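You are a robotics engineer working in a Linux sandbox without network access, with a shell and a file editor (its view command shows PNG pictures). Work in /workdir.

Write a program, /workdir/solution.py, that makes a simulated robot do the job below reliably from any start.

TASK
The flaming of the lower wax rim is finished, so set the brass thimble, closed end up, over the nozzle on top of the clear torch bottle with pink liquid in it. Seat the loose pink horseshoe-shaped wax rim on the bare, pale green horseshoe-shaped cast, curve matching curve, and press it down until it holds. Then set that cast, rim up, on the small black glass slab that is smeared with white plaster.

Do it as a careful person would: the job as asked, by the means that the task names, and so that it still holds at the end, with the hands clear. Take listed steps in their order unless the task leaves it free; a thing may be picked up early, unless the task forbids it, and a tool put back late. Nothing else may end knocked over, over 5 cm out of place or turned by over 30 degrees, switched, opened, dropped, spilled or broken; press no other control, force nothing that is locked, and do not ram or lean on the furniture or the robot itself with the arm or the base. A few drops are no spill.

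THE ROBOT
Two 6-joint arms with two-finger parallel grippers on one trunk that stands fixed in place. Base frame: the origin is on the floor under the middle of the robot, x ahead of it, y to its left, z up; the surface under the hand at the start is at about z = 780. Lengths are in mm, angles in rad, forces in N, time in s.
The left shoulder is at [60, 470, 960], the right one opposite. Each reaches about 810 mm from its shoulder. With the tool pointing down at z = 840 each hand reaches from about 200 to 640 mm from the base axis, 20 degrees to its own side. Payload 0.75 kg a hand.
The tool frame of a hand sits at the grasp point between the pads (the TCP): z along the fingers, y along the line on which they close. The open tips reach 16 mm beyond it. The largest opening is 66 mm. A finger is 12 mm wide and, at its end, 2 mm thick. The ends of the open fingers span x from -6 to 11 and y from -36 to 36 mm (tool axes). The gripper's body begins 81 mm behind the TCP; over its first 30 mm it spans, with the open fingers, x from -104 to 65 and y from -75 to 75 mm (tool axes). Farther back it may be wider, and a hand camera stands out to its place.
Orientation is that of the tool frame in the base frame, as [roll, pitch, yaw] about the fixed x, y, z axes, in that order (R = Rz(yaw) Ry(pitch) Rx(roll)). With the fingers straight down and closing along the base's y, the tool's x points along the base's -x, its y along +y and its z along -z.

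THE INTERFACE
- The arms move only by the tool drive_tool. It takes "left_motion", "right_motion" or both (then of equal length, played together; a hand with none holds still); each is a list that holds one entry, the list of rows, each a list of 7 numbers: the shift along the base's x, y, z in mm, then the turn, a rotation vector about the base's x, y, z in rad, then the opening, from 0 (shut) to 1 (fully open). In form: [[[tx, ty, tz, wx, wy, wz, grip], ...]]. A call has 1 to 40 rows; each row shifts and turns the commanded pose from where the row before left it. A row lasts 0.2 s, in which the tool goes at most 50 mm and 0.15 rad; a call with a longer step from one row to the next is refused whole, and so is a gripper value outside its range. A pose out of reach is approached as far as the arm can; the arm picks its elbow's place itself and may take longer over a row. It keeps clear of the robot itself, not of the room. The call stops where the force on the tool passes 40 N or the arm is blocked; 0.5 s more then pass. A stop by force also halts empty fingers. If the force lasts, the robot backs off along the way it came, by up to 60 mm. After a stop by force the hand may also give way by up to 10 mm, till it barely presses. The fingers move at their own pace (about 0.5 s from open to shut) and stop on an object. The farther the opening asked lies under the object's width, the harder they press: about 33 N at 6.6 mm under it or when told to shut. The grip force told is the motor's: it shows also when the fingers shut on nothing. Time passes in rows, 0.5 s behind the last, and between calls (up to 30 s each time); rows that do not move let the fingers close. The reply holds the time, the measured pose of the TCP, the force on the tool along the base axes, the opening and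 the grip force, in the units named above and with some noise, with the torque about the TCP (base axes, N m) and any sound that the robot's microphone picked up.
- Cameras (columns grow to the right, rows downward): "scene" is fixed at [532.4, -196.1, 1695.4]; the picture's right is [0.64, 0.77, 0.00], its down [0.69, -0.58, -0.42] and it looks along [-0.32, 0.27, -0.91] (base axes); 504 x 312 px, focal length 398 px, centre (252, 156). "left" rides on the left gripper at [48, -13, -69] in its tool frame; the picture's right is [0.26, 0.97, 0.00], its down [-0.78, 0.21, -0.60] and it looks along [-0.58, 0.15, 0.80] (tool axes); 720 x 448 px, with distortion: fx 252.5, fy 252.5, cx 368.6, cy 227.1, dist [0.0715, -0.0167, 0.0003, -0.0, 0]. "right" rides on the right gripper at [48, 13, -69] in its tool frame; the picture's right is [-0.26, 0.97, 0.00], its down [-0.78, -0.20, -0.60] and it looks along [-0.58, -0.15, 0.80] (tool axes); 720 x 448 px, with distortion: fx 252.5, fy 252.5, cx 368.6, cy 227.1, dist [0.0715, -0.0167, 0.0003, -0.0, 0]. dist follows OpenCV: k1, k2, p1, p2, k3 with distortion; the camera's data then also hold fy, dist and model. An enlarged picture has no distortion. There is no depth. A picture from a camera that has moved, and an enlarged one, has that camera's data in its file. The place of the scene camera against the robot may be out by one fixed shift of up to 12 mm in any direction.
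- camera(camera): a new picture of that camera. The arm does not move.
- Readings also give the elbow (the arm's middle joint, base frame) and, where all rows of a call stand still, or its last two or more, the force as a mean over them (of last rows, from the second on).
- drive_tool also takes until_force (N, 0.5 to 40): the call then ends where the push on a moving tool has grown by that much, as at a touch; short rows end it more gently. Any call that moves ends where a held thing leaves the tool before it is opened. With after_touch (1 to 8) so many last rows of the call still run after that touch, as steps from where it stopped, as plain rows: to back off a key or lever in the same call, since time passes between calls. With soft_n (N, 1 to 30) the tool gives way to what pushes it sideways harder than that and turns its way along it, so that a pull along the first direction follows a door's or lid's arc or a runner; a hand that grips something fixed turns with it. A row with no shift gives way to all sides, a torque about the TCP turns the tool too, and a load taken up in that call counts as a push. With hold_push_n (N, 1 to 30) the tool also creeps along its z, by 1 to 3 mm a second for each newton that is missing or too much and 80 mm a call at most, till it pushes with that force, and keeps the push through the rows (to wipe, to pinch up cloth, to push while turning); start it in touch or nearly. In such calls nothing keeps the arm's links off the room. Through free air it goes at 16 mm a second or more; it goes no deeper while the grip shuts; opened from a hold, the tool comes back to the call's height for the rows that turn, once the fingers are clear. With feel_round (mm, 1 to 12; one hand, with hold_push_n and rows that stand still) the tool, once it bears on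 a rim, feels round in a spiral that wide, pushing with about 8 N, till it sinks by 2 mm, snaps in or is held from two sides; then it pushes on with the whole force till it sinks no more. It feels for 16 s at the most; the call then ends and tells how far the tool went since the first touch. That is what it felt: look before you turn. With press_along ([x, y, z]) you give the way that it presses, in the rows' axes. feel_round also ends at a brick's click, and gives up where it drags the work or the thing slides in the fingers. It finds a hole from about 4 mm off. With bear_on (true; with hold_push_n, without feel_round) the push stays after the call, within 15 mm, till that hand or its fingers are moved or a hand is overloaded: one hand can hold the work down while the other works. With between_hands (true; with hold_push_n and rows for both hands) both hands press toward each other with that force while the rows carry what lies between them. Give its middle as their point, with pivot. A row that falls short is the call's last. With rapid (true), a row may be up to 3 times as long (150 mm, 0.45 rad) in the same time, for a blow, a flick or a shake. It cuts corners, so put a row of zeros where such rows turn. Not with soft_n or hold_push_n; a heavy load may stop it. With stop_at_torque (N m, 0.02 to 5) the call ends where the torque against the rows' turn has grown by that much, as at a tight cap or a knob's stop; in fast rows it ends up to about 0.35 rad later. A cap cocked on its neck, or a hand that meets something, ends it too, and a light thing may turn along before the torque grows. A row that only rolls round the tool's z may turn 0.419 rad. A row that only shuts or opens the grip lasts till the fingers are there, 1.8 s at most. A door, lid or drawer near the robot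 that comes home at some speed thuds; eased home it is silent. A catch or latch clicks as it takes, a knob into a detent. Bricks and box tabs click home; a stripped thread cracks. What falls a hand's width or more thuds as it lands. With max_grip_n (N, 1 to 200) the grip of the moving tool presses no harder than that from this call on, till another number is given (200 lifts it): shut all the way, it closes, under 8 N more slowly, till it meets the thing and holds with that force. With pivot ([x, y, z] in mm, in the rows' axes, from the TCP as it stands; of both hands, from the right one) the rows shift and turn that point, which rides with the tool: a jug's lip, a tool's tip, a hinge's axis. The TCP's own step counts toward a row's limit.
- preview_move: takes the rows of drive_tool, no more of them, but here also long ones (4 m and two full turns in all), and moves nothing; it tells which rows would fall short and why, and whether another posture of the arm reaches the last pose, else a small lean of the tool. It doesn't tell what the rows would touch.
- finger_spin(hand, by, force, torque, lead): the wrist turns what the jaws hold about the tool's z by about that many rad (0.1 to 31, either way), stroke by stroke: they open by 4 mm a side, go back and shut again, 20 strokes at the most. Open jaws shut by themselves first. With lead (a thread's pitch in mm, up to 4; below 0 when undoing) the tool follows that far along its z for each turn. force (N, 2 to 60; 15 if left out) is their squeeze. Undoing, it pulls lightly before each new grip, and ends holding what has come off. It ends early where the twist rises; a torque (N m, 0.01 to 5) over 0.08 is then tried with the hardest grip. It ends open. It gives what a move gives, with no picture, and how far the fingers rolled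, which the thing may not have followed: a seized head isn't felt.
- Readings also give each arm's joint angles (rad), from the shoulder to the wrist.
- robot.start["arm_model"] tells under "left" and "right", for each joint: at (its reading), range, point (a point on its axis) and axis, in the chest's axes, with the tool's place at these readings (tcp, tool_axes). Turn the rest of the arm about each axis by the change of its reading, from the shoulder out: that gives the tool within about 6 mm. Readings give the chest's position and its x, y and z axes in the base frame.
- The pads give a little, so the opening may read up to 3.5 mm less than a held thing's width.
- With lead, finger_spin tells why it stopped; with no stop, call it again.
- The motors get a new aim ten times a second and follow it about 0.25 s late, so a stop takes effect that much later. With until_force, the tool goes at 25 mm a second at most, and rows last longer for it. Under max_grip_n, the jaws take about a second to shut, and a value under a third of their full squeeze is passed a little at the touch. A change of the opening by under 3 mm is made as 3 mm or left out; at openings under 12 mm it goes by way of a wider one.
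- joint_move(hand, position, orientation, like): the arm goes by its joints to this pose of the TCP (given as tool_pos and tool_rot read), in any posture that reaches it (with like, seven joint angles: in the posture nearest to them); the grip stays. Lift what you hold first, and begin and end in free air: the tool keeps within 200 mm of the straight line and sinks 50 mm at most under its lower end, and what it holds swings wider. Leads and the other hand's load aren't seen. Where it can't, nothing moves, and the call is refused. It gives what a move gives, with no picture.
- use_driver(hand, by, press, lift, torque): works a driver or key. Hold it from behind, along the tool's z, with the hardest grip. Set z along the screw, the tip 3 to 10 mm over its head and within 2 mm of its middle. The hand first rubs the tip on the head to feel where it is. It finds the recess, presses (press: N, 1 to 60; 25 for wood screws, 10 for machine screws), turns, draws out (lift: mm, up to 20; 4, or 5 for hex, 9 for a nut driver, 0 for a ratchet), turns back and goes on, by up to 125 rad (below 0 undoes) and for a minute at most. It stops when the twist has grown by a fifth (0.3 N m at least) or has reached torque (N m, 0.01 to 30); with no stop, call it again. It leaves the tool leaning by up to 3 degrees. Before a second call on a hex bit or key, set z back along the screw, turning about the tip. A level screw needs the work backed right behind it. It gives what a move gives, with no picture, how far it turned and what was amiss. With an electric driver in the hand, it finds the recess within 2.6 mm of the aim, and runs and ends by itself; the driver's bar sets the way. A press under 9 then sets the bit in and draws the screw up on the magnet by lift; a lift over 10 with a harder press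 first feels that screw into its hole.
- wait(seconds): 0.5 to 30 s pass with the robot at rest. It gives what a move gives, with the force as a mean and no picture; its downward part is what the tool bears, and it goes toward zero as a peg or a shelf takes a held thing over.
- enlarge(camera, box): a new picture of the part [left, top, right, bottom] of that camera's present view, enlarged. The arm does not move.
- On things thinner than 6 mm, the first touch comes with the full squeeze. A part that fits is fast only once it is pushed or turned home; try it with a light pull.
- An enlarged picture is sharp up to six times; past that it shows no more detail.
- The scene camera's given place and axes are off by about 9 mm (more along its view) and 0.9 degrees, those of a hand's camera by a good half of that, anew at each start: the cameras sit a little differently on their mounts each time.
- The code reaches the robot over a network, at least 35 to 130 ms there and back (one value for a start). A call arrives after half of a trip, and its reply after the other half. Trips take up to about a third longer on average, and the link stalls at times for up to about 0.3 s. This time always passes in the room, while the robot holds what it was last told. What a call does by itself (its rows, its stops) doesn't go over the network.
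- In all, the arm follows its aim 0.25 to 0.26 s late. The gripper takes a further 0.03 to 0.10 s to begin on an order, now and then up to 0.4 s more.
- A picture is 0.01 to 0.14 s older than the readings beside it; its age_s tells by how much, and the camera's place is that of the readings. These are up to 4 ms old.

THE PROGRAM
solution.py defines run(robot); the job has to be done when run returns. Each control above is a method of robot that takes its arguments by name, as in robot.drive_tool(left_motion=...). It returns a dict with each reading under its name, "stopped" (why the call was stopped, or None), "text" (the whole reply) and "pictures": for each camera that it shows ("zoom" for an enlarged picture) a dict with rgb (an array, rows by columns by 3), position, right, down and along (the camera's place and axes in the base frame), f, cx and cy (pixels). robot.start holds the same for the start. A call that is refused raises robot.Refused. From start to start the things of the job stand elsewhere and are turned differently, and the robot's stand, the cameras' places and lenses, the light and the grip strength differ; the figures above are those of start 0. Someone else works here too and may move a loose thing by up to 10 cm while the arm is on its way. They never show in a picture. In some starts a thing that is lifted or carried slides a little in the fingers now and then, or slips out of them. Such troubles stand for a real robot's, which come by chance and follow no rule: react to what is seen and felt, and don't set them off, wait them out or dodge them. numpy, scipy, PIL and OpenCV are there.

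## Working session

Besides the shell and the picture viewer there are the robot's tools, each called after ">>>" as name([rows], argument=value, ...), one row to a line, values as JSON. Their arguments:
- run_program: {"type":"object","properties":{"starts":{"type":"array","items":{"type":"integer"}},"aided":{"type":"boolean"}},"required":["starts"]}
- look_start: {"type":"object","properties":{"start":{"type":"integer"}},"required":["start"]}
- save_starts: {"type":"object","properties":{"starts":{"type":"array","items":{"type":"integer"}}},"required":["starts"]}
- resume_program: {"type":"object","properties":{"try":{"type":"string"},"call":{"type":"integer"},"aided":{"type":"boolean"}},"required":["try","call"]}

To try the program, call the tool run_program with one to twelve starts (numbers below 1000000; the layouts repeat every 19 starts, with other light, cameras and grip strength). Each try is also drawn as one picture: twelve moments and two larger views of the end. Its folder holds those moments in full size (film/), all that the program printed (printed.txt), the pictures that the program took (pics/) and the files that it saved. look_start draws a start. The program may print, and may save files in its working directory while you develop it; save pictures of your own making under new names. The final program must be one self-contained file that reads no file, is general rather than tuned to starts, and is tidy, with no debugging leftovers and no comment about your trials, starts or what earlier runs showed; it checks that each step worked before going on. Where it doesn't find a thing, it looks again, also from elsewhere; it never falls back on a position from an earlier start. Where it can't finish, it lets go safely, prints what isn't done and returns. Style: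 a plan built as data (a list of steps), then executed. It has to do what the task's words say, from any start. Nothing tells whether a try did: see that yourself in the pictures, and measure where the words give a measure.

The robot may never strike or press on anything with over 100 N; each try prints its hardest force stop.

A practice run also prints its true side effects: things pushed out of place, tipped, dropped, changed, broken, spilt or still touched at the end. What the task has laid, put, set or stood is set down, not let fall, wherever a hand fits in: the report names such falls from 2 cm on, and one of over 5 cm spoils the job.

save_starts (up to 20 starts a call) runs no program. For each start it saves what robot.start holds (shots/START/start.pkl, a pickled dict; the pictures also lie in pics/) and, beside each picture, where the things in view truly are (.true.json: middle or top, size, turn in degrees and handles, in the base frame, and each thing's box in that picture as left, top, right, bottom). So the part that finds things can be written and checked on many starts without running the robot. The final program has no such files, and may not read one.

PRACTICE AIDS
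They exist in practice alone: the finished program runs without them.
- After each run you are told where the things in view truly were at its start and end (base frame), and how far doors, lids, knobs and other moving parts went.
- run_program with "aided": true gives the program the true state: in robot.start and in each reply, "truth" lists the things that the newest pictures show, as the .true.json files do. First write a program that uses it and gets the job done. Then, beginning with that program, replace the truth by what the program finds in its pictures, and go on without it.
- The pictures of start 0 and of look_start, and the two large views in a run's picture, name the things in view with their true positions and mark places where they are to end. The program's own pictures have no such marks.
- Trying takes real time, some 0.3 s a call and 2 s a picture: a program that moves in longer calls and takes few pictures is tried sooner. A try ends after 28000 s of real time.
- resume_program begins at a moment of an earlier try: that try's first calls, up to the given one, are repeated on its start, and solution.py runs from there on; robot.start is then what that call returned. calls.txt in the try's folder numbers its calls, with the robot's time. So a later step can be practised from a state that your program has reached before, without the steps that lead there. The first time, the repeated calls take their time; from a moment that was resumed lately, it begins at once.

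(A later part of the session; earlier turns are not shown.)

```bash
cd /workdir && cat src/h_bench.py src/k_plan.py
```

```text
# ------------------------------------------------------------------ keeping track of the bench

class Thing:
    """Something with a model, which lies on the bench or rides on a hand or on another thing."""

    def __init__(self, name, model):
        self.name, self.model, self.bulk = name, model, bulk(model)
        self.bearer, self.place, self.play, self.hints = None, None, RESTING, []

    def base(self):
        return self.bearer.chain() if self.bearer else []

    def chain(self):
        return self.base() + [self.place]

    @property
    def pose(self):
        return follow_chain(self.chain())[0]

    def rides_on(self, other):
        return self.bearer is other or isinstance(self.bearer, Thing) and self.bearer.rides_on(other)

    def fresh_place(self, relative):
        """A place on its bearer that is as yet unconfirmed; in a hand, it is the fingers that limit the play."""
        return Unknown(relative, self.play, inverse(relative) if isinstance(self.bearer, Hand) else np.eye(4))

    def assume(self, pose, bearer=None, play=RESTING):
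        """Takes it to be at a pose from now on, give or take the play."""
        self.bearer, self.play = bearer, play
        self.place = self.fresh_place(inverse(follow_chain(self.base())[0]) @ pose)


class Camera:
    """One of the robot's cameras, fixed in the room or riding on a hand."""

    def __init__(self, robot, name, hand=None):
        self.robot, self.name, self.hand = robot, name, hand
        data = robot.start["pictures"][name]
        self.lens, told = Picture(data), told_place(data)
        self.mount = Unknown(inverse(hand.told) @ told, MOUNT) if hand else Unknown(told, SCENE_MOUNT)
        self.fingers = Unknown(DOWNWARD, FINGER_FIT)
        bench = Chart(inverse(told) @ frame((380, 0, TABLE)), 400, 8).points()[:, 35:66].reshape(-1, 3)
        pixels = self.lens.project(bench)
        pixels = pixels[self.lens.shows(pixels, self.blocked(self.lens, 8.0))]
        self.grey = np.exp([np.median(sample(colour, pixels[None])) for colour in self.lens.colours])

    def chain(self):
        return (self.hand.chain() if self.hand else []) + [self.mount]

    def blocked(self, picture, margin):
        """Mask of the pixels that the fingers hide, with a margin in mm."""
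        mask = picture.blank()
        if self.hand:
            fingers(self.hand.width).parts[0].solid.cover(picture, inverse(self.mount.pose) @ self.fingers.pose, mask)
        return grown(mask, margin * picture.focal[0] / 100)

    def shot(self, data):
        if self.hand:
            self.hand.new_stance()
        return Shot(self, self.chain(), Picture(data, self.grey))

    def wide(self):
        return self.shot(self.robot.camera(camera=self.name)["pictures"][self.name])

    def close_up(self, things, margin):
        """An enlarged picture of some things with a margin in mm; a wide one if they are out of view."""
        points = np.vstack([apply(relation(self.chain(), thing.chain())[0], thing.bulk) for thing in things])
        pixels, margin = self.lens.project(points), margin * self.lens.focal[0] / max(np.median(points[:, 2]), 50.0)
        low, high = np.maximum(pixels.min(0) - margin, 0), np.minimum(pixels.max(0) + margin, self.lens.size)
        if (high - low).min() < 16:
            return self.wide()
        return self.shot(self.robot.enlarge(camera=self.name, box=[int(v) for v in (*low, *high)])["pictures"]["zoom"])


Shot = namedtuple("Shot", "camera chain picture")
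Find = namedtuple("Find", "merit contrast place fit")


def grown(mask, pixels):
    return cv2.dilate(mask, np.ones((2 * int(pixels) + 3,) * 2, np.uint8))


def on_bench(points, margin):
    return np.abs(points[..., 0] - 410) < 230 - margin


def distance(pose, thing):
    """How far the middle of a thing is from the camera in whose frame its pose is given."""
    return np.linalg.norm(apply(pose, UP * thing.model.level))


class Bench:
    """Finds the things in pictures and keeps their places up to date."""

    FAIR, GOOD, SURE = 0.45, 0.68, 0.85

    def __init__(self, things):
        self.things, self.survey = things, Survey()

    def calibrate(self, shot):
        """Finds how a hand's camera sits from the fingertips in its picture; tells whether they showed well."""
        camera, picture, model = shot.camera, shot.picture, fingers(shot.camera.hand.width)
        guess, spread = self.survey.expect([camera.mount], [camera.fingers])
        tips = [tube[0].mean(0) for tube in model.parts[0].solid.tubes]

        def fit_tips(pose, reaches):
            elsewhere = picture.blank() + 1
            for column, row in picture.project(apply(pose, tips)):
                cv2.circle(elsewhere, (int(column), int(row)), int(0.44 * picture.focal[0]), 0, cv2.FILLED)
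            return trace(picture, elsewhere, model, pose, guess, spread, reaches)

        shifts = itertools.product((-4, 4), (-4, 4), (-9, 0, 9))
        rough = [fit_tips(frame(shift) @ guess, (8, 8, 5, 3.5)).pose for shift in shifts]
        fit = max((fit_tips(pose, (3, 2, 1.2, 1.2, *[0.8] * 5)) for pose in rough), key=lambda each: each.agreement)
        LOG('fingers', camera.name, fit.agreement, fit.length, self.survey.surprise([camera.mount], [camera.fingers], fit))
        if fit.agreement > self.GOOD:
            self.survey.add([camera.mount], [camera.fingers], fit)
        return fit.agreement > self.GOOD

    @staticmethod
    def hidden(camera, eye, picture, thing, poses):
        """Mask of what hides a thing: the fingers and what stands higher, or level with it and nearer.

        The poses of the things are in the frame of the camera, whose own pose is the eye.
        """
        mask = picture.blank()
        for other, pose in poses.items():
            higher = eye[2, :3] @ (pose - poses[thing])[:3, 3]
            if pose[2, 3] > 0 and (higher > 3 or higher > -3 and distance(pose, other) < distance(poses[thing], thing)):
                for part in other.model.parts:
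                    part.solid.cover(picture, pose, mask)
        return grown(mask, picture.focal[0] / 150) | camera.blocked(picture, 1.2)

    def in_view(self, camera, tool, thing):
        """The length of a thing's outline that a hand's camera would see from a tool pose."""
        eyes = [pose @ camera.mount.pose for pose in (tool, camera.hand.pose)]
        poses = {other: inverse(eyes[other.rides_on(camera.hand)]) @ other.pose for other in self.things if other.place}
        mask = self.hidden(camera, eyes[0], camera.lens, thing, poses)
        return sum(part.solid.outline(camera.lens, poses[thing], mask)[2].sum() for part in thing.model.parts)

    def examine(self, shot, thing, place, turns=(), reach=0.0):
        """Fits a thing at a place, or within reach of it in the best of some turns."""
        guess, spread = self.survey.expect(shot.chain, thing.base() + [place])
        if guess[2, 3] < 20 or inverse(guess)[2, 3] < thing.model.level + 10:
            return Find(0.0, 0.0, place, None)
        poses = {other: relation(shot.chain, other.chain())[0] for other in self.things if other.place}
        eye, contrast, pose = follow_chain(shot.chain)[0], 0.0, guess
        hidden = self.hidden(shot.camera, eye, shot.picture, thing, {**poses, thing: guess})
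        if reach:
            contrast, pose = match(shot.picture, hidden, thing.model, [guess @ frame(rotation=turn(by)) for by in turns], reach)
        if reach and thing.bearer is None:
            found = eye @ pose
            place = thing.fresh_place(upright(*found[:2, 3], place.guess[2, 3], yaw_of(found)))
            guess, spread = self.survey.expect(shot.chain, [place])
        fit = trace(shot.picture, hidden, thing.model, pose, guess, spread)
        LOG('examine', shot, hidden, thing, fit, contrast)
        return Find(fit.agreement * min(fit.length / 45, 1.0), contrast, place, fit)

    def spot(self, shot, thing, reach=15.0, least=FAIR, may_have_moved=True):
        """Looks for a thing about where it was, and takes a good find into the survey."""
        place = thing.fresh_place(thing.place.pose)
        find = self.examine(shot, thing, place)
        if find.merit < self.SURE:
            axis = thing.place.pose[1, :3] if isinstance(thing.bearer, Hand) else UP * bool(thing.model.turn_step)
            turns = np.outer((0, -0.1, 0.1, -0.2, 0.2, -0.32, 0.32) if axis.any() else (0,), axis)
            find = max(find, self.examine(shot, thing, place, turns, reach), key=lambda each: each.merit)
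        if find.merit < least:
            LOG('reject', thing, shot, find)
            return False
        surprise = self.survey.surprise(shot.chain, thing.chain(), find.fit)
        if surprise > 5:
            if not may_have_moved or find.merit < self.GOOD:
                LOG('reject', thing, shot, find)
                return False
            thing.place = find.place
        self.survey.add(shot.chain, thing.chain(), find.fit)
        LOG('accept', thing, shot, find, surprise)
        return True

    def scan(self, shot, thing, hints):
        """How well a picture shows a thing at the likeliest places on the bench, and at some hinted ones."""
        eye, model = follow_chain(shot.chain)[0], thing.model
        turns = [UP * math.radians(angle) for angle in range(0, 360, model.turn_step or 360)]
        plane = inverse(eye) @ frame((400, 0, TABLE + min(model.level, 40)))
        places = patches(shot.picture, shot.camera.blocked(shot.picture, 1.2), model, plane,
                         lambda points: on_bench(apply(eye, points), 0.0), 4)
        poses = [upright(x, y, TABLE) for x, y, _ in apply(eye, places)] + [*thing.hints, *hints]
        finds = [self.examine(shot, thing, thing.fresh_place(pose), turns, 55.0 if model is SLAB else 25.0) for pose in poses]
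        return [find for find in finds if on_bench(find.place.pose[:3, 3], 25.0)]

    def forget(self, thing):
        """Gives up the place of a thing and of what rides on it or on a hand, but for a hint where to look again."""
        lost = {other: other.pose for other in self.things if other.place and (other is thing or other.rides_on(thing))}
        for other, pose in lost.items():
            other.hints = [upright(*pose[:2, 3], TABLE)]
            other.bearer, other.place, other.play = None, None, FALLEN if other.bearer else other.play

    def search(self, shots, things, hints):
        """Looks all over some pictures for any of the things; a find counts once an enlarged picture bears it out."""
        finds = [(min(find.contrast, 0.6) * find.merit ** 2, find, shot, thing)
                 for thing in things for shot in shots for find in self.scan(shot, thing, hints)]
        for score, find, shot, thing in sorted(finds, key=lambda entry: -entry[0])[:3 * len(things)]:
            thing.place = find.place
            LOG("candidate", thing.name, shot.camera.name, score, find.merit, find.place.pose[:2, 3])
            if score > 0.13 and self.spot(shot.camera.close_up([thing], 20.0), thing, least=self.GOOD):
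                for other in shots:
                    if other is not shot:
                        self.spot(other, thing, 45.0, may_have_moved=False)
                return True
            thing.place = None
        return False


# ------------------------------------------------------------------ the job

def seats_on_slab():
    """For each turn that has one, the best place at which the cast stands well inside the slab and off the lump."""
    (low, high), seats = (LUMP.min((0, 1))[:2], LUMP.max((0, 1))[:2]), []
    places = np.mgrid[-32:0:2, -18:12:2].reshape(2, -1).T
    for yaw in ALL_ROUND:
        points = apply(upright(0, 0, 0, yaw), all_points(CAST))
        spread = points[:, :2] + places[:, None]
        edge = (SLAB_SIZE[:2] / 2 - np.abs(spread[:, points[:, 2] < 1])).min((1, 2))
        gap = np.linalg.norm(spread - np.clip(spread, low, high), axis=2).min(1)
        margins = np.minimum(edge, gap)
        if margins.max() > 4.5:
            seats.append(upright(*places[margins.argmax()], SLAB_SIZE[2], yaw))
    return seats


RIM_SEAT = frame((-0.2, -3.0, 13.0))
ON_ITS_SIDE = Cup(frame((-17.0, 0, 14.45), turn([0, math.pi / 2, 0])), "toppled thimble", math.pi)
ON_ITS_HEAD = Cup(frame((0, 0, 34.0), turn([0, math.pi, 0])), "thimble", 0.0)
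MODELS = {"thimble": THIMBLE, "torch": TORCH, "rim": RIM, "cast": CAST, "slab": SLAB}
LATER_MODELS = {"cast with the rim": joined(RIM, RIM_SEAT, CAST),
                "toppled thimble": tumbled(THIMBLE, ON_ITS_SIDE, level=14.0, turn_step=15),
                "upturned thimble": tumbled(THIMBLE, ON_ITS_HEAD)}


def thimble_grips():
    """Leaning so that the camera sees its side; as a spare, with less opening and leaning either way."""
    grip = Grip([(UP * 15, heading) for heading in ALL_ROUND], (0.1, 0.0, 0.25, 0.4, 0.55, 0.7), FULL_OPENING, 29.0, 26)
    return [grip], [grip._replace(leans=(0.0, 0.3, 0.6, -0.3, -0.6), opening=46.0, drawback=2.0)]


def tipping(words, thing, height, half_length):
    """The step that takes the tumbled thimble aslant by its middle and tips it so far that it settles on its next face."""
    ways, short = [(UP * height, heading) for heading in (0.0, math.pi)], 0.25
    from_above = Grip(ways, (0.0, 0.3, -0.3, 0.6), 50.0, 29.0, 26)
    aslant = [from_above._replace(holds=ways[:1], leans=(-0.6, -0.52, -0.68)), from_above._replace(holds=ways[1:], leans=(0.72, 0.62, 0.82))]
    middle = UP * (half_length * math.cos(short) + height * math.sin(short))
    tipped = frame(middle, turn([0, short - math.pi / 2, 0])) @ frame(UP * -height)
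    return Step(words, thing, "bench", aslant, [from_above], [each @ tipped for each in ANY_TURN], spare_seats=ANY_TURN[2::4])


def rim_grips(seat):
    """Across both arms of a rim that lies in this seat; as a spare, by its wall. Softly, as wax cracks.

    Fingers that lean far hold it higher up, so that the corners of their tips stay off its sloping foot.
    """
    sides, wall = (math.pi / 2, -math.pi / 2), apply(seat, horseshoe(RIM_CURVE, (-0.85, 0.85), [(-1, 15.5), (0, 15.5)]))
    low, high = ([(apply(seat, (0, 10, height)), side) for side in sides] for height in (15.5, 18.0))
    facing_ends, facing_bend = ([(middle, angle_about(UP, np.eye(3)[0], outer - middle) + side * math.copysign(1, middle[0]))
                                 for middle, outer in wall] for side in sides)
    return ([Grip(low, (0.2, 0.05, -0.1, -0.25, -0.4, 0.32), FULL_OPENING, 52.0, 13),
             Grip(high, (0.45, 0.58, 0.7), FULL_OPENING, 52.0, 13, 0.3)],
            [Grip(facing_ends, (0.0, 0.15, 0.3, 0.45, 0.58, -0.2, -0.4, -0.6), 32.0, 12.0, 11, 2.0),
             Grip(facing_bend, (0.0, -0.15, -0.3, 0.2, 0.4, 0.6, 0.75), 32.0, 12.0, 11, 2.0)])


def plan():
    return [
        Step("set the thimble over the torch's nozzle", "thimble", "torch", *thimble_grips(),
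             [upright(0, 0, 128.5, yaw) for yaw in ALL_ROUND], (39, 20), 6.0,
             remedies=[tipping("lay the thimble on its side", "upturned thimble", 17.0, 14.45),
                       tipping("stand the thimble up", "toppled thimble", 14.45, 17.0)]),
        Step("seat the rim on the cast and press it until it holds", "rim", "cast", *rim_grips(np.eye(4)),
             [RIM_SEAT], (22, 10), 5.0, whole="cast with the rim"),
        Step("set the cast on the slab", "cast with the rim", "slab", *rim_grips(RIM_SEAT),
             seats_on_slab(), (22, 12), 7.0),
    ]


def run(robot):
    steps, worker = plan(), Worker(robot, {**MODELS, **LATER_MODELS})
    worker.persist(worker.look_round, MODELS)
    if worker.persist(worker.advance, steps):
        worker.review(steps)
        if worker.persist(worker.advance, steps):
            return
    worker.persist(worker.wind_up, steps)
    for step in steps:
        if step.words not in worker.done:
            print("Not done:", step.words)
```

```bash
cd /workdir && cat src/j_worker.py; cat dev/hook.py dev/mk.sh
```

```text
# ------------------------------------------------------------------ handling the things

# The holds at which the fingers may take a thing (a point and a heading each), their leans with the best first,
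# their opening beforehand, the width and the force with which they then hold it, and a cost for how poor a hold that is.
Grip = namedtuple("Grip", "holds leans opening width force drawback", defaults=[0.0])

ALL_ROUND = np.radians(np.arange(0, 360, 15))
ANY_TURN = [upright(0, 0, 0, yaw) for yaw in ALL_ROUND[::3]]

# A thing goes onto a target, into one of the seats given in the target's frame. It is carried by one of the grips.
# The spare grips and seats serve to set it aside, out of a tight spot. It comes down through the heights in turn
# and may end so many mm beside its seat. If the two make a whole, it is pressed home. The remedies are steps that
# right it if it has tumbled.
Step = namedtuple("Step", "words thing target grips spare_grips seats heights tolerance whole remedies spare_seats",
                  defaults=[[], ANY_TURN, (20,), 20.0, None, [], ANY_TURN])

PINCH = np.array([1.0, 0.0, 11.0])
SIDESTEPS = [np.zeros(3)] + [turn(UP * angle) @ [radius, 0, 0] for radius in (30, 60) for angle in ALL_ROUND[::3]]
WELL_INSIDE = 345.0
SPARE_SPOTS = [frame((WELL_INSIDE + x, y, 0)) for x in (0, 45) for y in range(-160, 161, 40)]
ELBOW_ROOM = 90.0
LOOKOUTS = [(330, 130, 1030), (450, 250, 1030), (270, 330, 1030)]
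PRESS_FORCES = (5, 9, 13, 17, 21, 25)
OFFERS = 2
PATIENCE = 24


def backed(pose, length):
    return pose @ frame(UP * -length)


class Worker:
    """Carries out steps, by sight."""

    def __init__(self, robot, models):
        self.robot, self.ear, self.offers = robot, Ear(), 0
        self.parked, self.doubtful, self.done = set(), set(), set()
        self.hands = [Hand(robot, side, self.ear) for side in ("left", "right")]
        self.cameras = {hand: Camera(robot, hand.side, hand) for hand in self.hands}
        self.cameras[None] = Camera(robot, "scene")
        self.things = {name: Thing(name, model) for name, model in {**models, "bench": BENCH}.items()}
        self.things["bench"].assume(frame(UP * TABLE), play=FINGER_FIT)
        self.bench = Bench(list(self.things.values()))
        self.first_shots = [camera.shot(robot.start["pictures"][camera.name]) for camera in self.cameras.values()]

    def look_round(self, names):
        """Calibrates the hands' cameras and looks for the things in the pictures of the start."""
        for hand, shot in zip(self.hands, self.first_shots):
            if not self.bench.calibrate(shot):
                self.park(hand)
                self.bench.calibrate(shot.camera.wide())
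        for name in names:
            self.bench.search(self.first_shots, [self.things[name]], ())

    # ---- moving about

    def room(self, hand, ignored=(), width=None):
        return Room(hand, width or hand.width, [thing for thing in self.bench.things if thing not in ignored])

    def travel(self, hand, pose):
        others = [other for other in self.hands if other is not hand]
        self.parked.discard(hand)
        hand.follow(Room(hand, hand.width, self.bench.things, others).route(hand.joints_for(pose)))

    def rise(self, hand, level):
        height = level - hand.pose[2, 3]
        if height > 5:
            hand.follow(hand.swing(hand.joints, self.room(hand).lifted(hand.joints, height)))

    def park(self, hand):
        if hand not in self.parked:
            self.travel(hand, frame((230, 330 * hand.sign, 1050), pointing(-0.6 * hand.sign)))
            self.parked.add(hand)

    def go_alone(self, hand, pose):
        for other in self.hands:
            if other is not hand:
                self.park(other)
        self.travel(hand, pose)

    def come_to_view(self, hand, pose, thing):
        """Goes to a pose, or so far beside it that the camera sees the thing well."""
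        room, camera = self.room(hand), self.cameras[hand]
        steps = [step for step in SIDESTEPS if step[0] > -1 or pose[0, 3] + step[0] > WELL_INSIDE]
        costs = [(room.cost(frame(step) @ pose), step) for step in steps]
        views = [(self.bench.in_view(camera, frame(step) @ pose, thing), cost, step) for cost, step in costs if cost < math.inf]
        if not views:
            raise Trouble(f"the {hand.side} hand cannot get near the {thing.name}")
        most = max(seen for seen, _, _ in views) + 1.0
        seen, _, step = max(views, key=lambda view: min(view[0] / most, 0.85) - 0.05 * view[1] - 0.003 * np.linalg.norm(view[2]))
        LOG("view", thing.name, step, seen, most)
        self.go_alone(hand, frame(step) @ pose)

    # ---- looking

    def locate(self, things, hints=()):
        """Searches for any of the things: from where the hands are, then from higher up, then from elsewhere."""
        for level in (TABLE + 90, TABLE + 230):
            for hand in self.hands:
                self.rise(hand, level)
            if self.bench.search([camera.wide() for camera in self.cameras.values()], things, hints):
                return True
        for x, y, z in LOOKOUTS:
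            for hand in self.hands:
                self.go_alone(hand, frame((x, y * hand.sign, z), pointing(-0.5 * hand.sign, 0.55)))
                if self.bench.search([self.cameras[hand].wide(), self.cameras[None].wide()], things, hints):
                    return True
        return False

    def check_ends(self, thing):
        """Looks at one end of a cup from near by, to tell which way round it is."""
        cup, middle, views = thing.model.cup, apply(thing.pose, UP * thing.model.level), []
        for hand in self.hands:
            room = self.room(hand)
            for heading, lean in itertools.product(ALL_ROUND[::2], (0.1, 0.5)):
                pose = backed(frame(middle, pointing(heading, lean)), 90.0)
                facing = abs((thing.pose @ cup.frame)[:3, 2] @ unit(middle - (pose @ self.cameras[hand].mount.pose)[:3, 3]))
                views.append((room.cost(pose) - 12 * min(facing, 0.7), hand, pose))
        cost, hand, pose = min(views, key=lambda view: view[0])
        if cost == math.inf:
            self.bench.forget(thing)
            raise Trouble(f"no hand can get near the {thing.name}")
        self.go_alone(hand, pose)
        shot = self.cameras[hand].close_up([thing], 20.0)
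        if not self.bench.spot(shot, thing, least=self.bench.GOOD):
            self.bench.forget(thing)
            raise Trouble(f"the {thing.name} is not where it was")
        self.doubtful.clear()
        if wrong_way_round(shot.picture, relation(shot.chain, thing.chain())[0] @ cup.frame):
            pose = thing.pose @ upright(0, 0, 0, cup.turn)
            self.bench.forget(thing)
            self.things[cup.reverse].assume(pose, play=FALLEN)

    def find_both(self, step):
        """Finds whichever of a step's two things is missing; one may lie on the other, or have tumbled."""
        thing, target, seat = self.things[step.thing], self.things[step.target], step.seats[0]
        tumbled_forms = [self.things[remedy.thing] for remedy in step.remedies]
        for forms, other, link in (([thing, *tumbled_forms], target, seat), ([target], thing, inverse(seat))):
            if not any(form.place for form in forms):
                self.doubtful.update(form for form in forms if form.model.cup)
                hints = [other.pose @ link] if other.place and not other.bearer else []
                if not self.locate(forms, [hint for hint in hints if hint[2, 3] > TABLE - 5]):
                    raise Trouble(f"the {forms[0].name} is nowhere to be seen", PATIENCE // 3)
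            for form in forms:
                if form.place and form in self.doubtful:
                    self.check_ends(form)

    def look(self, hand, *things):
        """Fits anew those of the things that a hand's camera should see; gives those that it did see."""
        camera = self.cameras[hand]
        if hand.grip == 0 and not hand.holding():
            raise Trouble(f"the {hand.side} hand has lost its hold")
        if self.ear.last == "pop":
            raise Trouble("a joint has popped apart")
        things = [thing for thing in things if self.bench.in_view(camera, hand.pose, thing) > 60]
        shot = things and camera.close_up(things, 16.0)
        seen = [thing for thing in things if self.bench.spot(shot, thing)]
        for thing in things:
            if thing not in seen and thing.bearer is not hand:
                self.bench.forget(thing)
                raise Trouble(f"the {thing.name} is not where it was")
        return seen

    def align(self, hand, goal, things, tolerance):
        """Glides to a goal that is worked out anew after each look at the things."""
        for _ in range(4):
            hand.glide(goal())
            self.look(hand, *things)
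            miss = difference(inverse(hand.pose) @ goal())
            LOG("align", miss * [1, 1, 1, 57, 57, 57])
            if np.abs(miss * [1, 1, 0.6, 25, 25, 25]).max() < tolerance:
                return

    def seated(self, step):
        """Whether the thing is in one of its seats."""
        thing, target = self.things[step.thing], self.things[step.target]
        for seat in step.seats:
            miss = inverse(target.pose @ seat) @ thing.pose
            if (np.linalg.norm(miss[:2, 3]) < step.tolerance and abs(miss[2, 3]) < 3.5 and tilt_of(miss) < 0.11
                    and abs(yaw_of(miss)) < 0.2):
                return True
        return False

    def under(self, thing):
        """The things on which a thing lies."""
        return [other for other in self.bench.things if other.place and other is not thing
                and other.pose[2, 3] < thing.pose[2, 3] - 3 and np.linalg.norm((other.pose - thing.pose)[:2, 3]) < 50]

    # ---- choosing

    def on_free_bench(self, step):
        """The step with its seats repeated all over the free part of the bench that both hands reach."""
        thing = self.things[step.thing]
        taken = np.vstack([apply(other.pose, other.bulk) for other in self.bench.things if other.place and other is not thing])
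        free = np.array([np.linalg.norm((taken - spot[:3, 3])[:, :2], axis=1).min(initial=ELBOW_ROOM)
                         * (np.linalg.norm((thing.pose - spot)[:2, 3]) > 30) for spot in SPARE_SPOTS])
        spots = [spot for spot, space in zip(SPARE_SPOTS, free) if space >= 0.9 * free.max()]
        return step._replace(seats=[spot @ seat for spot in spots for seat in step.seats])

    def set_aside(self, step):
        """Sets a step's thing down on the bench, by any of its grips."""
        aside = Step("set aside", step.thing, "bench", step.grips + step.spare_grips, seats=step.spare_seats)
        self.carry_out(self.on_free_bench(aside))

    def best_seat(self, room, step, grasp, bound=math.inf):
        """The cost of the easiest seat for a thing held in a grasp, and that seat."""
        best = (bound, None)
        for seat in step.seats:
            cost = room.cost(self.things[step.target].pose @ seat @ grasp, best[0], step.heights[0])
            best = (cost, seat) if cost < best[0] else best
        return best

    def best_grasp(self, step):
        """The hand, the grip and the tool's pose in the thing's frame that suit both ends of a step best."""
        thing, target, best = self.things[step.thing], self.things[step.target], (math.inf, None, None, None)
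        for grip in step.grips:
            for hand in self.hands:
                fetch = self.room(hand, [thing, *self.under(thing)], grip.opening)
                deliver = self.room(hand, [thing, target], grip.opening)
                for lean in grip.leans:
                    grasps = [frame(point, pointing(heading, lean)) @ frame(-PINCH) for point, heading in grip.holds]
                    drawback = grip.drawback + 2 * (lean - grip.leans[0]) ** 2
                    costs = [fetch.cost(thing.pose @ grasp, best[0] - drawback, 40.0) + drawback for grasp in grasps]
                    for k in np.argsort(costs)[:2]:
                        if costs[k] < best[0]:
                            cost, seat = self.best_seat(deliver, step, grasps[k], best[0] - costs[k])
                            best = best if seat is None else (costs[k] + cost, hand, grip, grasps[k])
        LOG("grasp", best[0], best[1] and (best[1].side, best[2].opening, (thing.pose @ best[3])[:3, 2] * 57))
        return best[1:]

    # ---- skills

    def take(self, hand, thing, grip, grasp):
        hand.open(grip.opening)
        self.align(hand, lambda: backed(thing.pose @ grasp, 32.0), [thing], 3.0)
        self.align(hand, lambda: thing.pose @ grasp, [thing], 2.0)
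        hand.shut(grip.width, grip.force)
        LOG("width", hand.width, hand.squeeze)
        play = difference(inverse(hand.pose) @ thing.pose @ grasp) * [1, 0, 1, 0, 1, 0]
        thing.assume(hand.pose @ small(play) @ inverse(grasp), hand, GRIPPED)
        self.offers = 0
        if not hand.holding():
            raise Trouble(f"the fingers missed the {thing.name}")

    def set_down(self, hand, step, seat):
        thing, target = self.things[step.thing], self.things[step.target]

        def goal(height):
            return raised(target.pose @ seat @ inverse(thing.place.pose), height)

        self.come_to_view(hand, goal(step.heights[0] + 12), target)
        self.look(hand, thing, target)
        for height in step.heights:
            self.align(hand, lambda: goal(height), [thing, target], 1.5)
        self.offers += 1
        hand.lower(goal(0))
        self.look(hand, thing, target)
        LOG("rel", difference(inverse(target.pose @ seat) @ thing.pose) * [1, 1, 1, 57, 57, 57])
        if step.target != "bench" and not self.seated(step):
            hand.glide(raised(hand.pose, step.heights[0]))
            raise Trouble(f"the {thing.name} did not come to rest on the {target.name}")

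    def fasten(self, hand, step):
        """Presses the held thing home, then tries the joint with a light pull."""
        thing, target = self.things[step.thing], self.things[step.target]
        hand.press(thing.pose[:3, 3], PRESS_FORCES)
        self.look(hand, thing, target)
        LOG("rel", difference(inverse(target.pose @ step.seats[0]) @ thing.pose) * [1, 1, 1, 57, 57, 57])
        down, lying, floor = hand.pose, target.pose, target.pose[2, 3]
        target.assume(lying, thing, JOINED)
        try:
            hand.glide(raised(down, 16.0))
            shot = self.cameras[hand].close_up([thing, target], 16.0)
            self.bench.spot(shot, thing)
            holds = hand.holding() and self.bench.spot(shot, target, may_have_moved=False)
            if holds:
                hand.lower(down)
                lying = target.pose
        finally:
            target.assume(upright(*lying[:2, 3], floor, yaw_of(lying)))
        if not holds:
            self.ear.last = None if hand.holding() else self.ear.last
            raise Trouble(f"the {thing.name} does not hold on the {target.name}")

    def let_go(self, hand, step):
        """Opens the hand, draws it back and looks whether the thing stays in its seat."""
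        thing, target = self.things[step.thing], self.things[step.target]
        thing.assume(thing.pose, target, SET_DOWN)
        hand.open()
        hand.glide(backed(hand.pose, 55.0))
        seen = self.look(hand, target, thing)
        LOG("rel", difference(inverse(target.pose) @ thing.pose) * [1, 1, 1, 57, 57, 57])
        if step.target != "bench" and not (thing in seen and self.seated(step)):
            raise Trouble(f"the {thing.name} is not well seated on the {target.name}")

    def fetch(self, step):
        """Takes the thing in the grasp that suits the step, unless it turns out to be in its seat already."""
        thing = self.things[step.thing]
        hand, grip, grasp = self.best_grasp(step)
        if hand is None and step.spare_grips:
            self.set_aside(step)
            hand, grip, grasp = self.best_grasp(step)
        if hand is None:
            self.bench.forget(thing)
            raise Trouble(f"no hand can take the {thing.name} to the {step.target}", PATIENCE // 6)
        self.come_to_view(hand, backed(thing.pose @ grasp, 70.0), thing)
        if thing in self.look(hand, thing, *self.under(thing)) and self.seated(step) and not step.whole:
            return
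        self.take(hand, thing, grip, grasp)
        if not self.seated(step):
            hand.glide(raised(hand.pose, 25.0))
            self.look(hand, thing)

    def deliver(self, hand, step):
        """Brings the held thing to the easiest seat, or sets it aside if the grasp will not do."""
        thing, target = self.things[step.thing], self.things[step.target]
        _, seat = self.best_seat(self.room(hand, [target]), step, inverse(thing.place.pose))
        if step.spare_grips and (seat is None or self.offers >= OFFERS):
            self.set_aside(step)
            raise Trouble(f"the {thing.name} has to be taken anew")
        if seat is None:
            raise Trouble(f"the {hand.side} hand cannot set the {thing.name} down")
        self.set_down(hand, step, seat)

    def carry_out(self, step):
        """Does what is left to do of a step."""
        thing, target = self.things[step.thing], self.things[step.target]
        self.find_both(step)
        for remedy in step.remedies:
            if self.things[remedy.thing].place:
                self.carry_out(self.on_free_bench(remedy))
                self.bench.forget(self.things[remedy.thing])
                raise Trouble(f"the {thing.name} had tumbled")
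        if thing.bearer not in self.hands:
            self.fetch(step)
        if thing.bearer in self.hands:
            hand = thing.bearer
            if not self.seated(step):
                self.deliver(hand, step)
            if step.whole:
                self.fasten(hand, step)
            self.let_go(hand, step)
        if step.whole:
            self.things[step.whole].assume(target.pose)
            self.bench.forget(target)

    # ---- seeing the job through

    def notice_losses(self):
        """Opens a hand that has lost its hold and lifts it clear."""
        for hand in self.hands:
            if hand.grip == 0 and not hand.holding():
                self.bench.forget(hand)
                hand.open()
                self.rise(hand, hand.pose[2, 3] + 45)

    def come_apart(self, step):
        """Whether a whole has popped apart or is to be seen no more; if so, its parts count singly again."""
        thing, target, whole = (self.things[name] for name in (step.thing, step.target, step.whole))
        if self.ear.last != "pop" and (whole.place or self.locate([whole])):
            return False
        thing.play = target.play = FALLEN
        if whole.bearer in self.hands:
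            thing.assume(whole.pose @ step.seats[0], whole.bearer, GRIPPED)
        self.bench.forget(whole)
        thing.hints = target.hints = whole.hints
        self.ear.last = None
        return True

    def advance(self, steps):
        """Does, in their order, the steps that are not done or have come undone, and draws the hands clear."""
        self.notice_losses()
        for number, step in enumerate(steps):
            if step.whole and step.words in self.done and self.come_apart(step):
                self.done -= {later.words for later in steps[number:]}
        if self.ear.last == "pop":
            self.ear.last = None
        for step in steps:
            if step.words not in self.done:
                self.carry_out(step)
                self.done.add(step.words)
        for hand in self.hands:
            self.park(hand)

    def review(self, steps):
        """Strikes off again each step whose thing the scene camera does not show where it was set."""
        for step in steps:
            thing = self.things[step.thing]
            if not (step.whole or self.bench.spot(self.cameras[None].close_up([thing], 20.0), thing) and self.seated(step)):
                self.bench.forget(thing)
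                self.done.remove(step.words)

    def wind_up(self, steps):
        """Sets down what a hand still holds and draws the hands clear."""
        self.notice_losses()
        for step in [each for step in steps for each in (step, *step.remedies)]:
            if self.things[step.thing].bearer in self.hands:
                self.set_aside(step)
        for hand in self.hands:
            self.park(hand)

    def persist(self, action, argument):
        """Repeats an action that runs into trouble; tells whether it came off in the end."""
        patience = PATIENCE
        while patience > 0:
            try:
                action(argument)
                return True
            except (Trouble, self.robot.Refused) as trouble:
                LOG("TROUBLE", trouble)
                print(trouble)
                patience -= trouble.weight if isinstance(trouble, Trouble) else 1
        return False


import pickle, time, os
np.set_printoptions(precision=1, suppress=True, linewidth=220)
DEV = dict(truth={}, n=0, last={}, file=None, calls=0)
TN = {'thimble': 'tall snuffing thimble', 'torch': 'alcohol torch', 'rim': 'lower wax rim', 'cast': 'lower jaw cast', 'slab': 'mixing slab', 'cast with the rim': 'lower jaw cast', 'toppled thimble': 'tall snuffing thimble', 'upturned thimble': 'tall snuffing thimble'}
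def fmt(x):
    if isinstance(x, (float, np.floating)): return f'{x:.2f}'
    return str(x)
def LOG(*a):
    if DEV['file'] is None: DEV['file'] = open('dev.txt', 'w', buffering=1)
    if a[0] == 'examine':
        _, shot, hidden, thing, fit, contrast = a; DEV['last'][id(fit)] = (hidden, contrast, fit); return
    if a[0] in ('accept', 'reject'):
        thing, shot, find = a[1:4]; DEV['n'] += 1; txt = ''
        if find.fit is not None:
            hidden, contrast, _ = DEV['last'][id(find.fit)]; p = shot.picture
            im = np.clip(np.exp(np.moveaxis(p.colours, 0, 2)) * shot.camera.grey - 8, 0, 255).astype('u1')[..., ::-1].copy(); cov = hidden.copy()
            for part in thing.model.parts:
                X, n, l = part.solid.outline(p, find.fit.pose, cov)
                if len(X):
                    for u in p.project(apply(find.fit.pose, X)): cv2.circle(im, tuple((u * 8).astype(int)), 9, (255, 0, 0) if a[0] == 'accept' else (0, 0, 255), -1, cv2.LINE_AA, 3)
            im[cv2.morphologyEx(hidden, cv2.MORPH_GRADIENT, np.ones((2, 2))) > 0] = (0, 200, 200)
            cv2.imwrite(f"v{DEV['n']:03d}_{thing.name}.jpg", im)
            txt = f'con {contrast:.2f} ag {find.fit.agreement:.2f} len {find.fit.length:.0f}'
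        if a[0] == 'accept':
            P = thing.pose; T = DEV['truth'].get(TN[thing.name]); mid = {'thimble': 17, 'torch': 63, 'rim': 10.4, 'cast': 10.5, 'slab': 2.5, 'cast with the rim': 10.5, 'toppled thimble': 14.45, 'upturned thimble': 17}[thing.name]
            txt += f" sur {fmt(a[4])} at {apply(P, UP * mid)} yaw {math.degrees(yaw_of(P)):.1f} tilt {math.degrees(tilt_of(P)):.1f}"
            if thing.bearer: txt += f" rel {difference(thing.place.pose @ (DOWNWARD if isinstance(thing.bearer, Hand) and 0 else np.eye(4)))[:3]} miss {thing.place.miss() * [1, 1, 1, 57, 57, 57]}"
            if T: txt += f" TRUE {T['centre']} {T.get('yaw')} {T.get('tilt')}"
        a = (a[0], f"v{DEV['n']:03d}", thing.name, shot.camera.name, f'merit {find.merit:.2f}', txt); DEV['last'] = dict(list(DEV['last'].items())[-30:])
    print(f"[{DEV['calls']}]", *map(fmt, a), file=DEV['file'])
class Rec:
    def __init__(s, r):
        s.r = r; s.start = r.start; s.Refused = r.Refused; s.log = [dict(f='start', rep=s.pack(r.start), k={})]; s.note(r.start)
    def note(s, rep):
        for t in rep.get('truth', []): DEV['truth'][t['name']] = t
    def pack(s, rep):
        return {**rep, 'pictures': {c: {**p, 'rgb': cv2.imencode('.png', p['rgb'])[1]} for c, p in rep['pictures'].items()}}
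    def __getattr__(s, n):
        def f(**k):
            rep = getattr(s.r, n)(**k); s.log.append(dict(f=n, k=k, rep=s.pack(rep))); s.note(rep); DEV['calls'] += 1
            if n == 'drive_tool':
                first = rep['text'].split('clock:')[0].strip(); extra = [l for l in rep['text'].split('\n') if 'sound' in l or 'heard' in l]
                if first or extra: LOG('TEXT', first, extra)
            return rep
        return f
    def save(s): pickle.dump(s.log, open('log.pkl', 'wb'))
plain_run = run
def run(robot):
    rb = Rec(robot)
    try: plain_run(rb)
    finally: rb.save()
cd /workdir; cat src/[a-y]*.py $1 dev/hook.py > solution.py; python3 -m py_compile solution.py
```

```bash
cd /workdir && ls runs/037_start153 | head -80 | tr '\n' ' '; echo; grep -v "follow\|candidate" runs/037_start153/dev.txt | awk -F'[][]' '$2>=44 && $2<=80' | cut -c1-230; cat runs/037_start153/printed.txt
```

```text
calls.txt dev.txt film film.png log.pkl pics printed.txt solution.py v001_thimble.jpg v002_thimble.jpg v003_thimble.jpg v004_torch.jpg v005_torch.jpg v006_torch.jpg v007_rim.jpg v008_rim.jpg v009_rim.jpg v010_cast.jpg v011_cast.jpg v012_cast.jpg v013_slab.jpg v014_slab.jpg v015_slab.jpg v016_thimble.jpg v017_thimble.jpg v018_thimble.jpg v019_thimble.jpg v020_thimble.jpg v021_torch.jpg v022_thimble.jpg v023_torch.jpg v024_thimble.jpg v025_torch.jpg v026_thimble.jpg v027_torch.jpg v028_thimble.jpg v029_torch.jpg v030_thimble.jpg v031_torch.jpg v032_thimble.jpg v033_torch.jpg v034_torch.jpg v035_thimble.jpg v036_rim.jpg v037_rim.jpg v038_rim.jpg v039_rim.jpg v040_rim.jpg v041_cast.jpg v042_rim.jpg v043_cast.jpg v044_rim.jpg v045_cast.jpg v046_rim.jpg v047_cast.jpg v048_rim.jpg v049_cast.jpg v050_rim.jpg v051_cast.jpg v052_rim.jpg v053_cast.jpg v054_rim.jpg v055_cast.jpg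 v056_cast.jpg v057_rim.jpg v058_cast with the rim.jpg v059_cast with the rim.jpg v060_cast with the rim.jpg v061_cast with the rim.jpg 
[45] accept v040 rim left merit 0.92 con 0.00 ag 0.92 len 254 sur 5.05 at [352.7 218.8 839.9] yaw 103.4 tilt 3.9 rel [-10.6   0.4  27.3] miss [ 0.   0.5 -1.3  4.6 -0.1 -0.3]
[45] accept v041 cast left merit 1.00 con 0.00 ag 1.00 len 320 sur 1.94 at [317.7 218.7 790.6] yaw 103.2 tilt 0.1
[47] accept v042 rim left merit 0.90 con 0.00 ag 0.90 len 253 sur 1.44 at [320.9 219.3 828.1] yaw 103.1 tilt 0.1 rel [-10.2   0.2  26.9] miss [-0.1  0.9 -0.9  4.7 -0.  -0.2]
[47] accept v043 cast left merit 0.99 con 0.00 ag 0.99 len 227 sur 1.89 at [318.  218.9 790.6] yaw 103.1 tilt 0.1
[47] align [-0.5  0.5  2.8 -0.2  0.1 -0.1]
[49] accept v044 rim left merit 0.90 con 0.00 ag 0.90 len 251 sur 1.74 at [319.8 221.  825.8] yaw 103.1 tilt 0.2 rel [-9.9  0.1 26.6] miss [-0.2  1.1 -0.5  4.8 -0.  -0.1]
[49] accept v045 cast left merit 0.99 con 0.00 ag 0.99 len 226 sur 0.99 at [318.1 218.9 790.6] yaw 103.1 tilt 0.1
[49] align [-0.8 -1.7  0.5 -0.  -0.1 -0. ]
[51] accept v046 rim left merit 0.90 con 0.00 ag 0.90 len 254 sur 1.32 at [320.2 220.5 824.4] yaw 103.2 tilt 0.4 rel [-9.8  0.1 26.4] miss [-0.2  1.3 -0.3  4.9 -0.  -0.1]
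[51] accept v047 cast left merit 0.98 con 0.00 ag 0.98 len 226 sur 2.45 at [318.4 218.9 790.5] yaw 103.1 tilt 0.1
[51] align [-0.4 -0.1 -0.8  0.  -0.2  0. ]
[53] accept v048 rim left merit 0.90 con 0.00 ag 0.90 len 253 sur 0.99 at [320.4 218.9 813.1] yaw 103.1 tilt 0.0 rel [-9.7  0.1 26.2] miss [-0.3  1.3 -0.2  4.9 -0.  -0. ]
[53] accept v049 cast left merit 1.00 con 0.00 ag 1.00 len 224 sur 0.88 at [318.4 218.9 790.5] yaw 103.1 tilt 0.1
[53] align [-1.3  0.1 -0.3 -0.   0.  -0. ]
[54] TEXT  ['heard: snap']
[54] touch 0 [-0.  -0.5  0.6] [0.9, -2.7, 11.1]
[55] touch 3 [-0.  -0.5 -0.3] [0.3, 0.4, 13.7]
[56] accept v050 rim left merit 0.92 con 0.00 ag 0.92 len 254 sur 2.12 at [321.6 218.8 803.2] yaw 103.0 tilt 0.2 rel [-9.7  0.1 26.1] miss [-0.3  1.3 -0.   4.8 -0.  -0.1]
[56] accept v051 cast left merit 1.00 con 0.00 ag 1.00 len 241 sur 2.97 at [318.2 218.9 790.5] yaw 103.2 tilt 0.1
[56] rel [ 0.1 -1.2  0.3 -0.3  0.1 -0.2]
[58] accept v052 rim left merit 0.92 con 0.00 ag 0.92 len 256 sur 1.73 at [321.7 218.7 803.6] yaw 103.1 tilt 0.4 rel [-9.7  0.1 26. ] miss [-0.2  1.3  0.1  4.8 -0.1 -0.1]
[58] accept v053 cast left merit 1.00 con 0.00 ag 1.00 len 243 sur 2.44 at [318.  218.9 790.4] yaw 103.3 tilt 0.1
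[58] rel [ 0.  -1.2  0.6 -0.4  0.1 -0.2]
[60] accept v054 rim left merit 0.92 con 0.00 ag 0.92 len 251 sur 1.25 at [321.9 218.  819.8] yaw 103.0 tilt 0.5 rel [-9.7  0.1 25.9] miss [-0.2  1.2  0.2  4.7 -0.1 -0.1]
[60] accept v055 cast left merit 1.00 con 0.00 ag 1.00 len 242 sur 0.53 at [317.9 217.  806.1] yaw 103.5 tilt 0.2 rel [  0.    4.3 -13.8] miss [-0.1 -0.  -0.2 -0.1  0.   0.2]
[61] touch 0 [-0.6  0.3 -0.2] [2.5, -3.7, 6.4]
[62] touch 3 [-0.   0.1 -0.6] [3.0, -3.1, 14.2]
[65] accept v056 cast left merit 0.99 con 0.00 ag 0.99 len 250 sur 0.30 at [317.4 218.3 790.4] yaw 103.4 tilt 0.0
[65] accept v057 rim left merit 0.96 con 0.00 ag 0.96 len 347 sur 0.20 at [321.6 219.3 803.9] yaw 102.8 tilt 0.6 rel [-0.  -4.3 13.6] miss [-0.  -0.1  0.6 -0.2 -0.  -0.2]
[65] rel [-0.  -4.3 13.6 -0.6  0.2 -0.6]
[65] grasp 0.08 ('left', 66.0, array([ 11. ,   2.6, -55.9]))
[65] view cast with the rim [0. 0. 0.] 778.34 823.26
[65] route left 0 19.03 42.83 56.22
[67] accept v058 cast with the rim left merit 0.85 con 0.00 ag 0.85 len 665 sur 2.02 at [318.1 218.2 790.6] yaw 103.5 tilt 0.1
[69] accept v059 cast with the rim left merit 0.84 con 0.00 ag 0.84 len 631 sur 1.91 at [317.8 218.7 790.7] yaw 103.3 tilt 0.1
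[69] align [-0.8 -0.9 -2.4  0.4 -0.1  0. ]
[71] accept v060 cast with the rim left merit 0.84 con 0.00 ag 0.84 len 552 sur 1.78 at [317.8 218.7 790.8] yaw 103.2 tilt 0.1
[71] align [-1.6 -0.6 -0.6  0.5 -0.3 -0. ]
[72] width 53.40 12.40
[74] accept v061 cast with the rim left merit 0.83 con 0.00 ag 0.83 len 524 sur 0.53 at [317.3 217.9 814.7] yaw 102.6 tilt 0.9 rel [-1.9 -0.3 38.8] miss [-0.5  0.1 -0.2  0.   0.7 -0.5]
[74] view slab [0. 0. 0.] 541.06 593.33
[74] route left 881.93 2.00 23.38 25.82
[75] TEXT  ['heard: thud']
[75] STOP stopped in row 5 (left hand): the held thing left the tool; the commanded pose is now the measured one [314.8 202.3 879.4]
[75] TROUBLE stopped in row 5 (left hand): the held thing left the tool; the commanded pose is now the measured one
stopped in row 5 (left hand): the held thing left the tool; the commanded pose is now the measured one
the rim is nowhere to be seen
the rim is nowhere to be seen
the rim is nowhere to be seen
Not done: seat the rim on the cast and press it until it holds
Not done: set the cast on the slab
```

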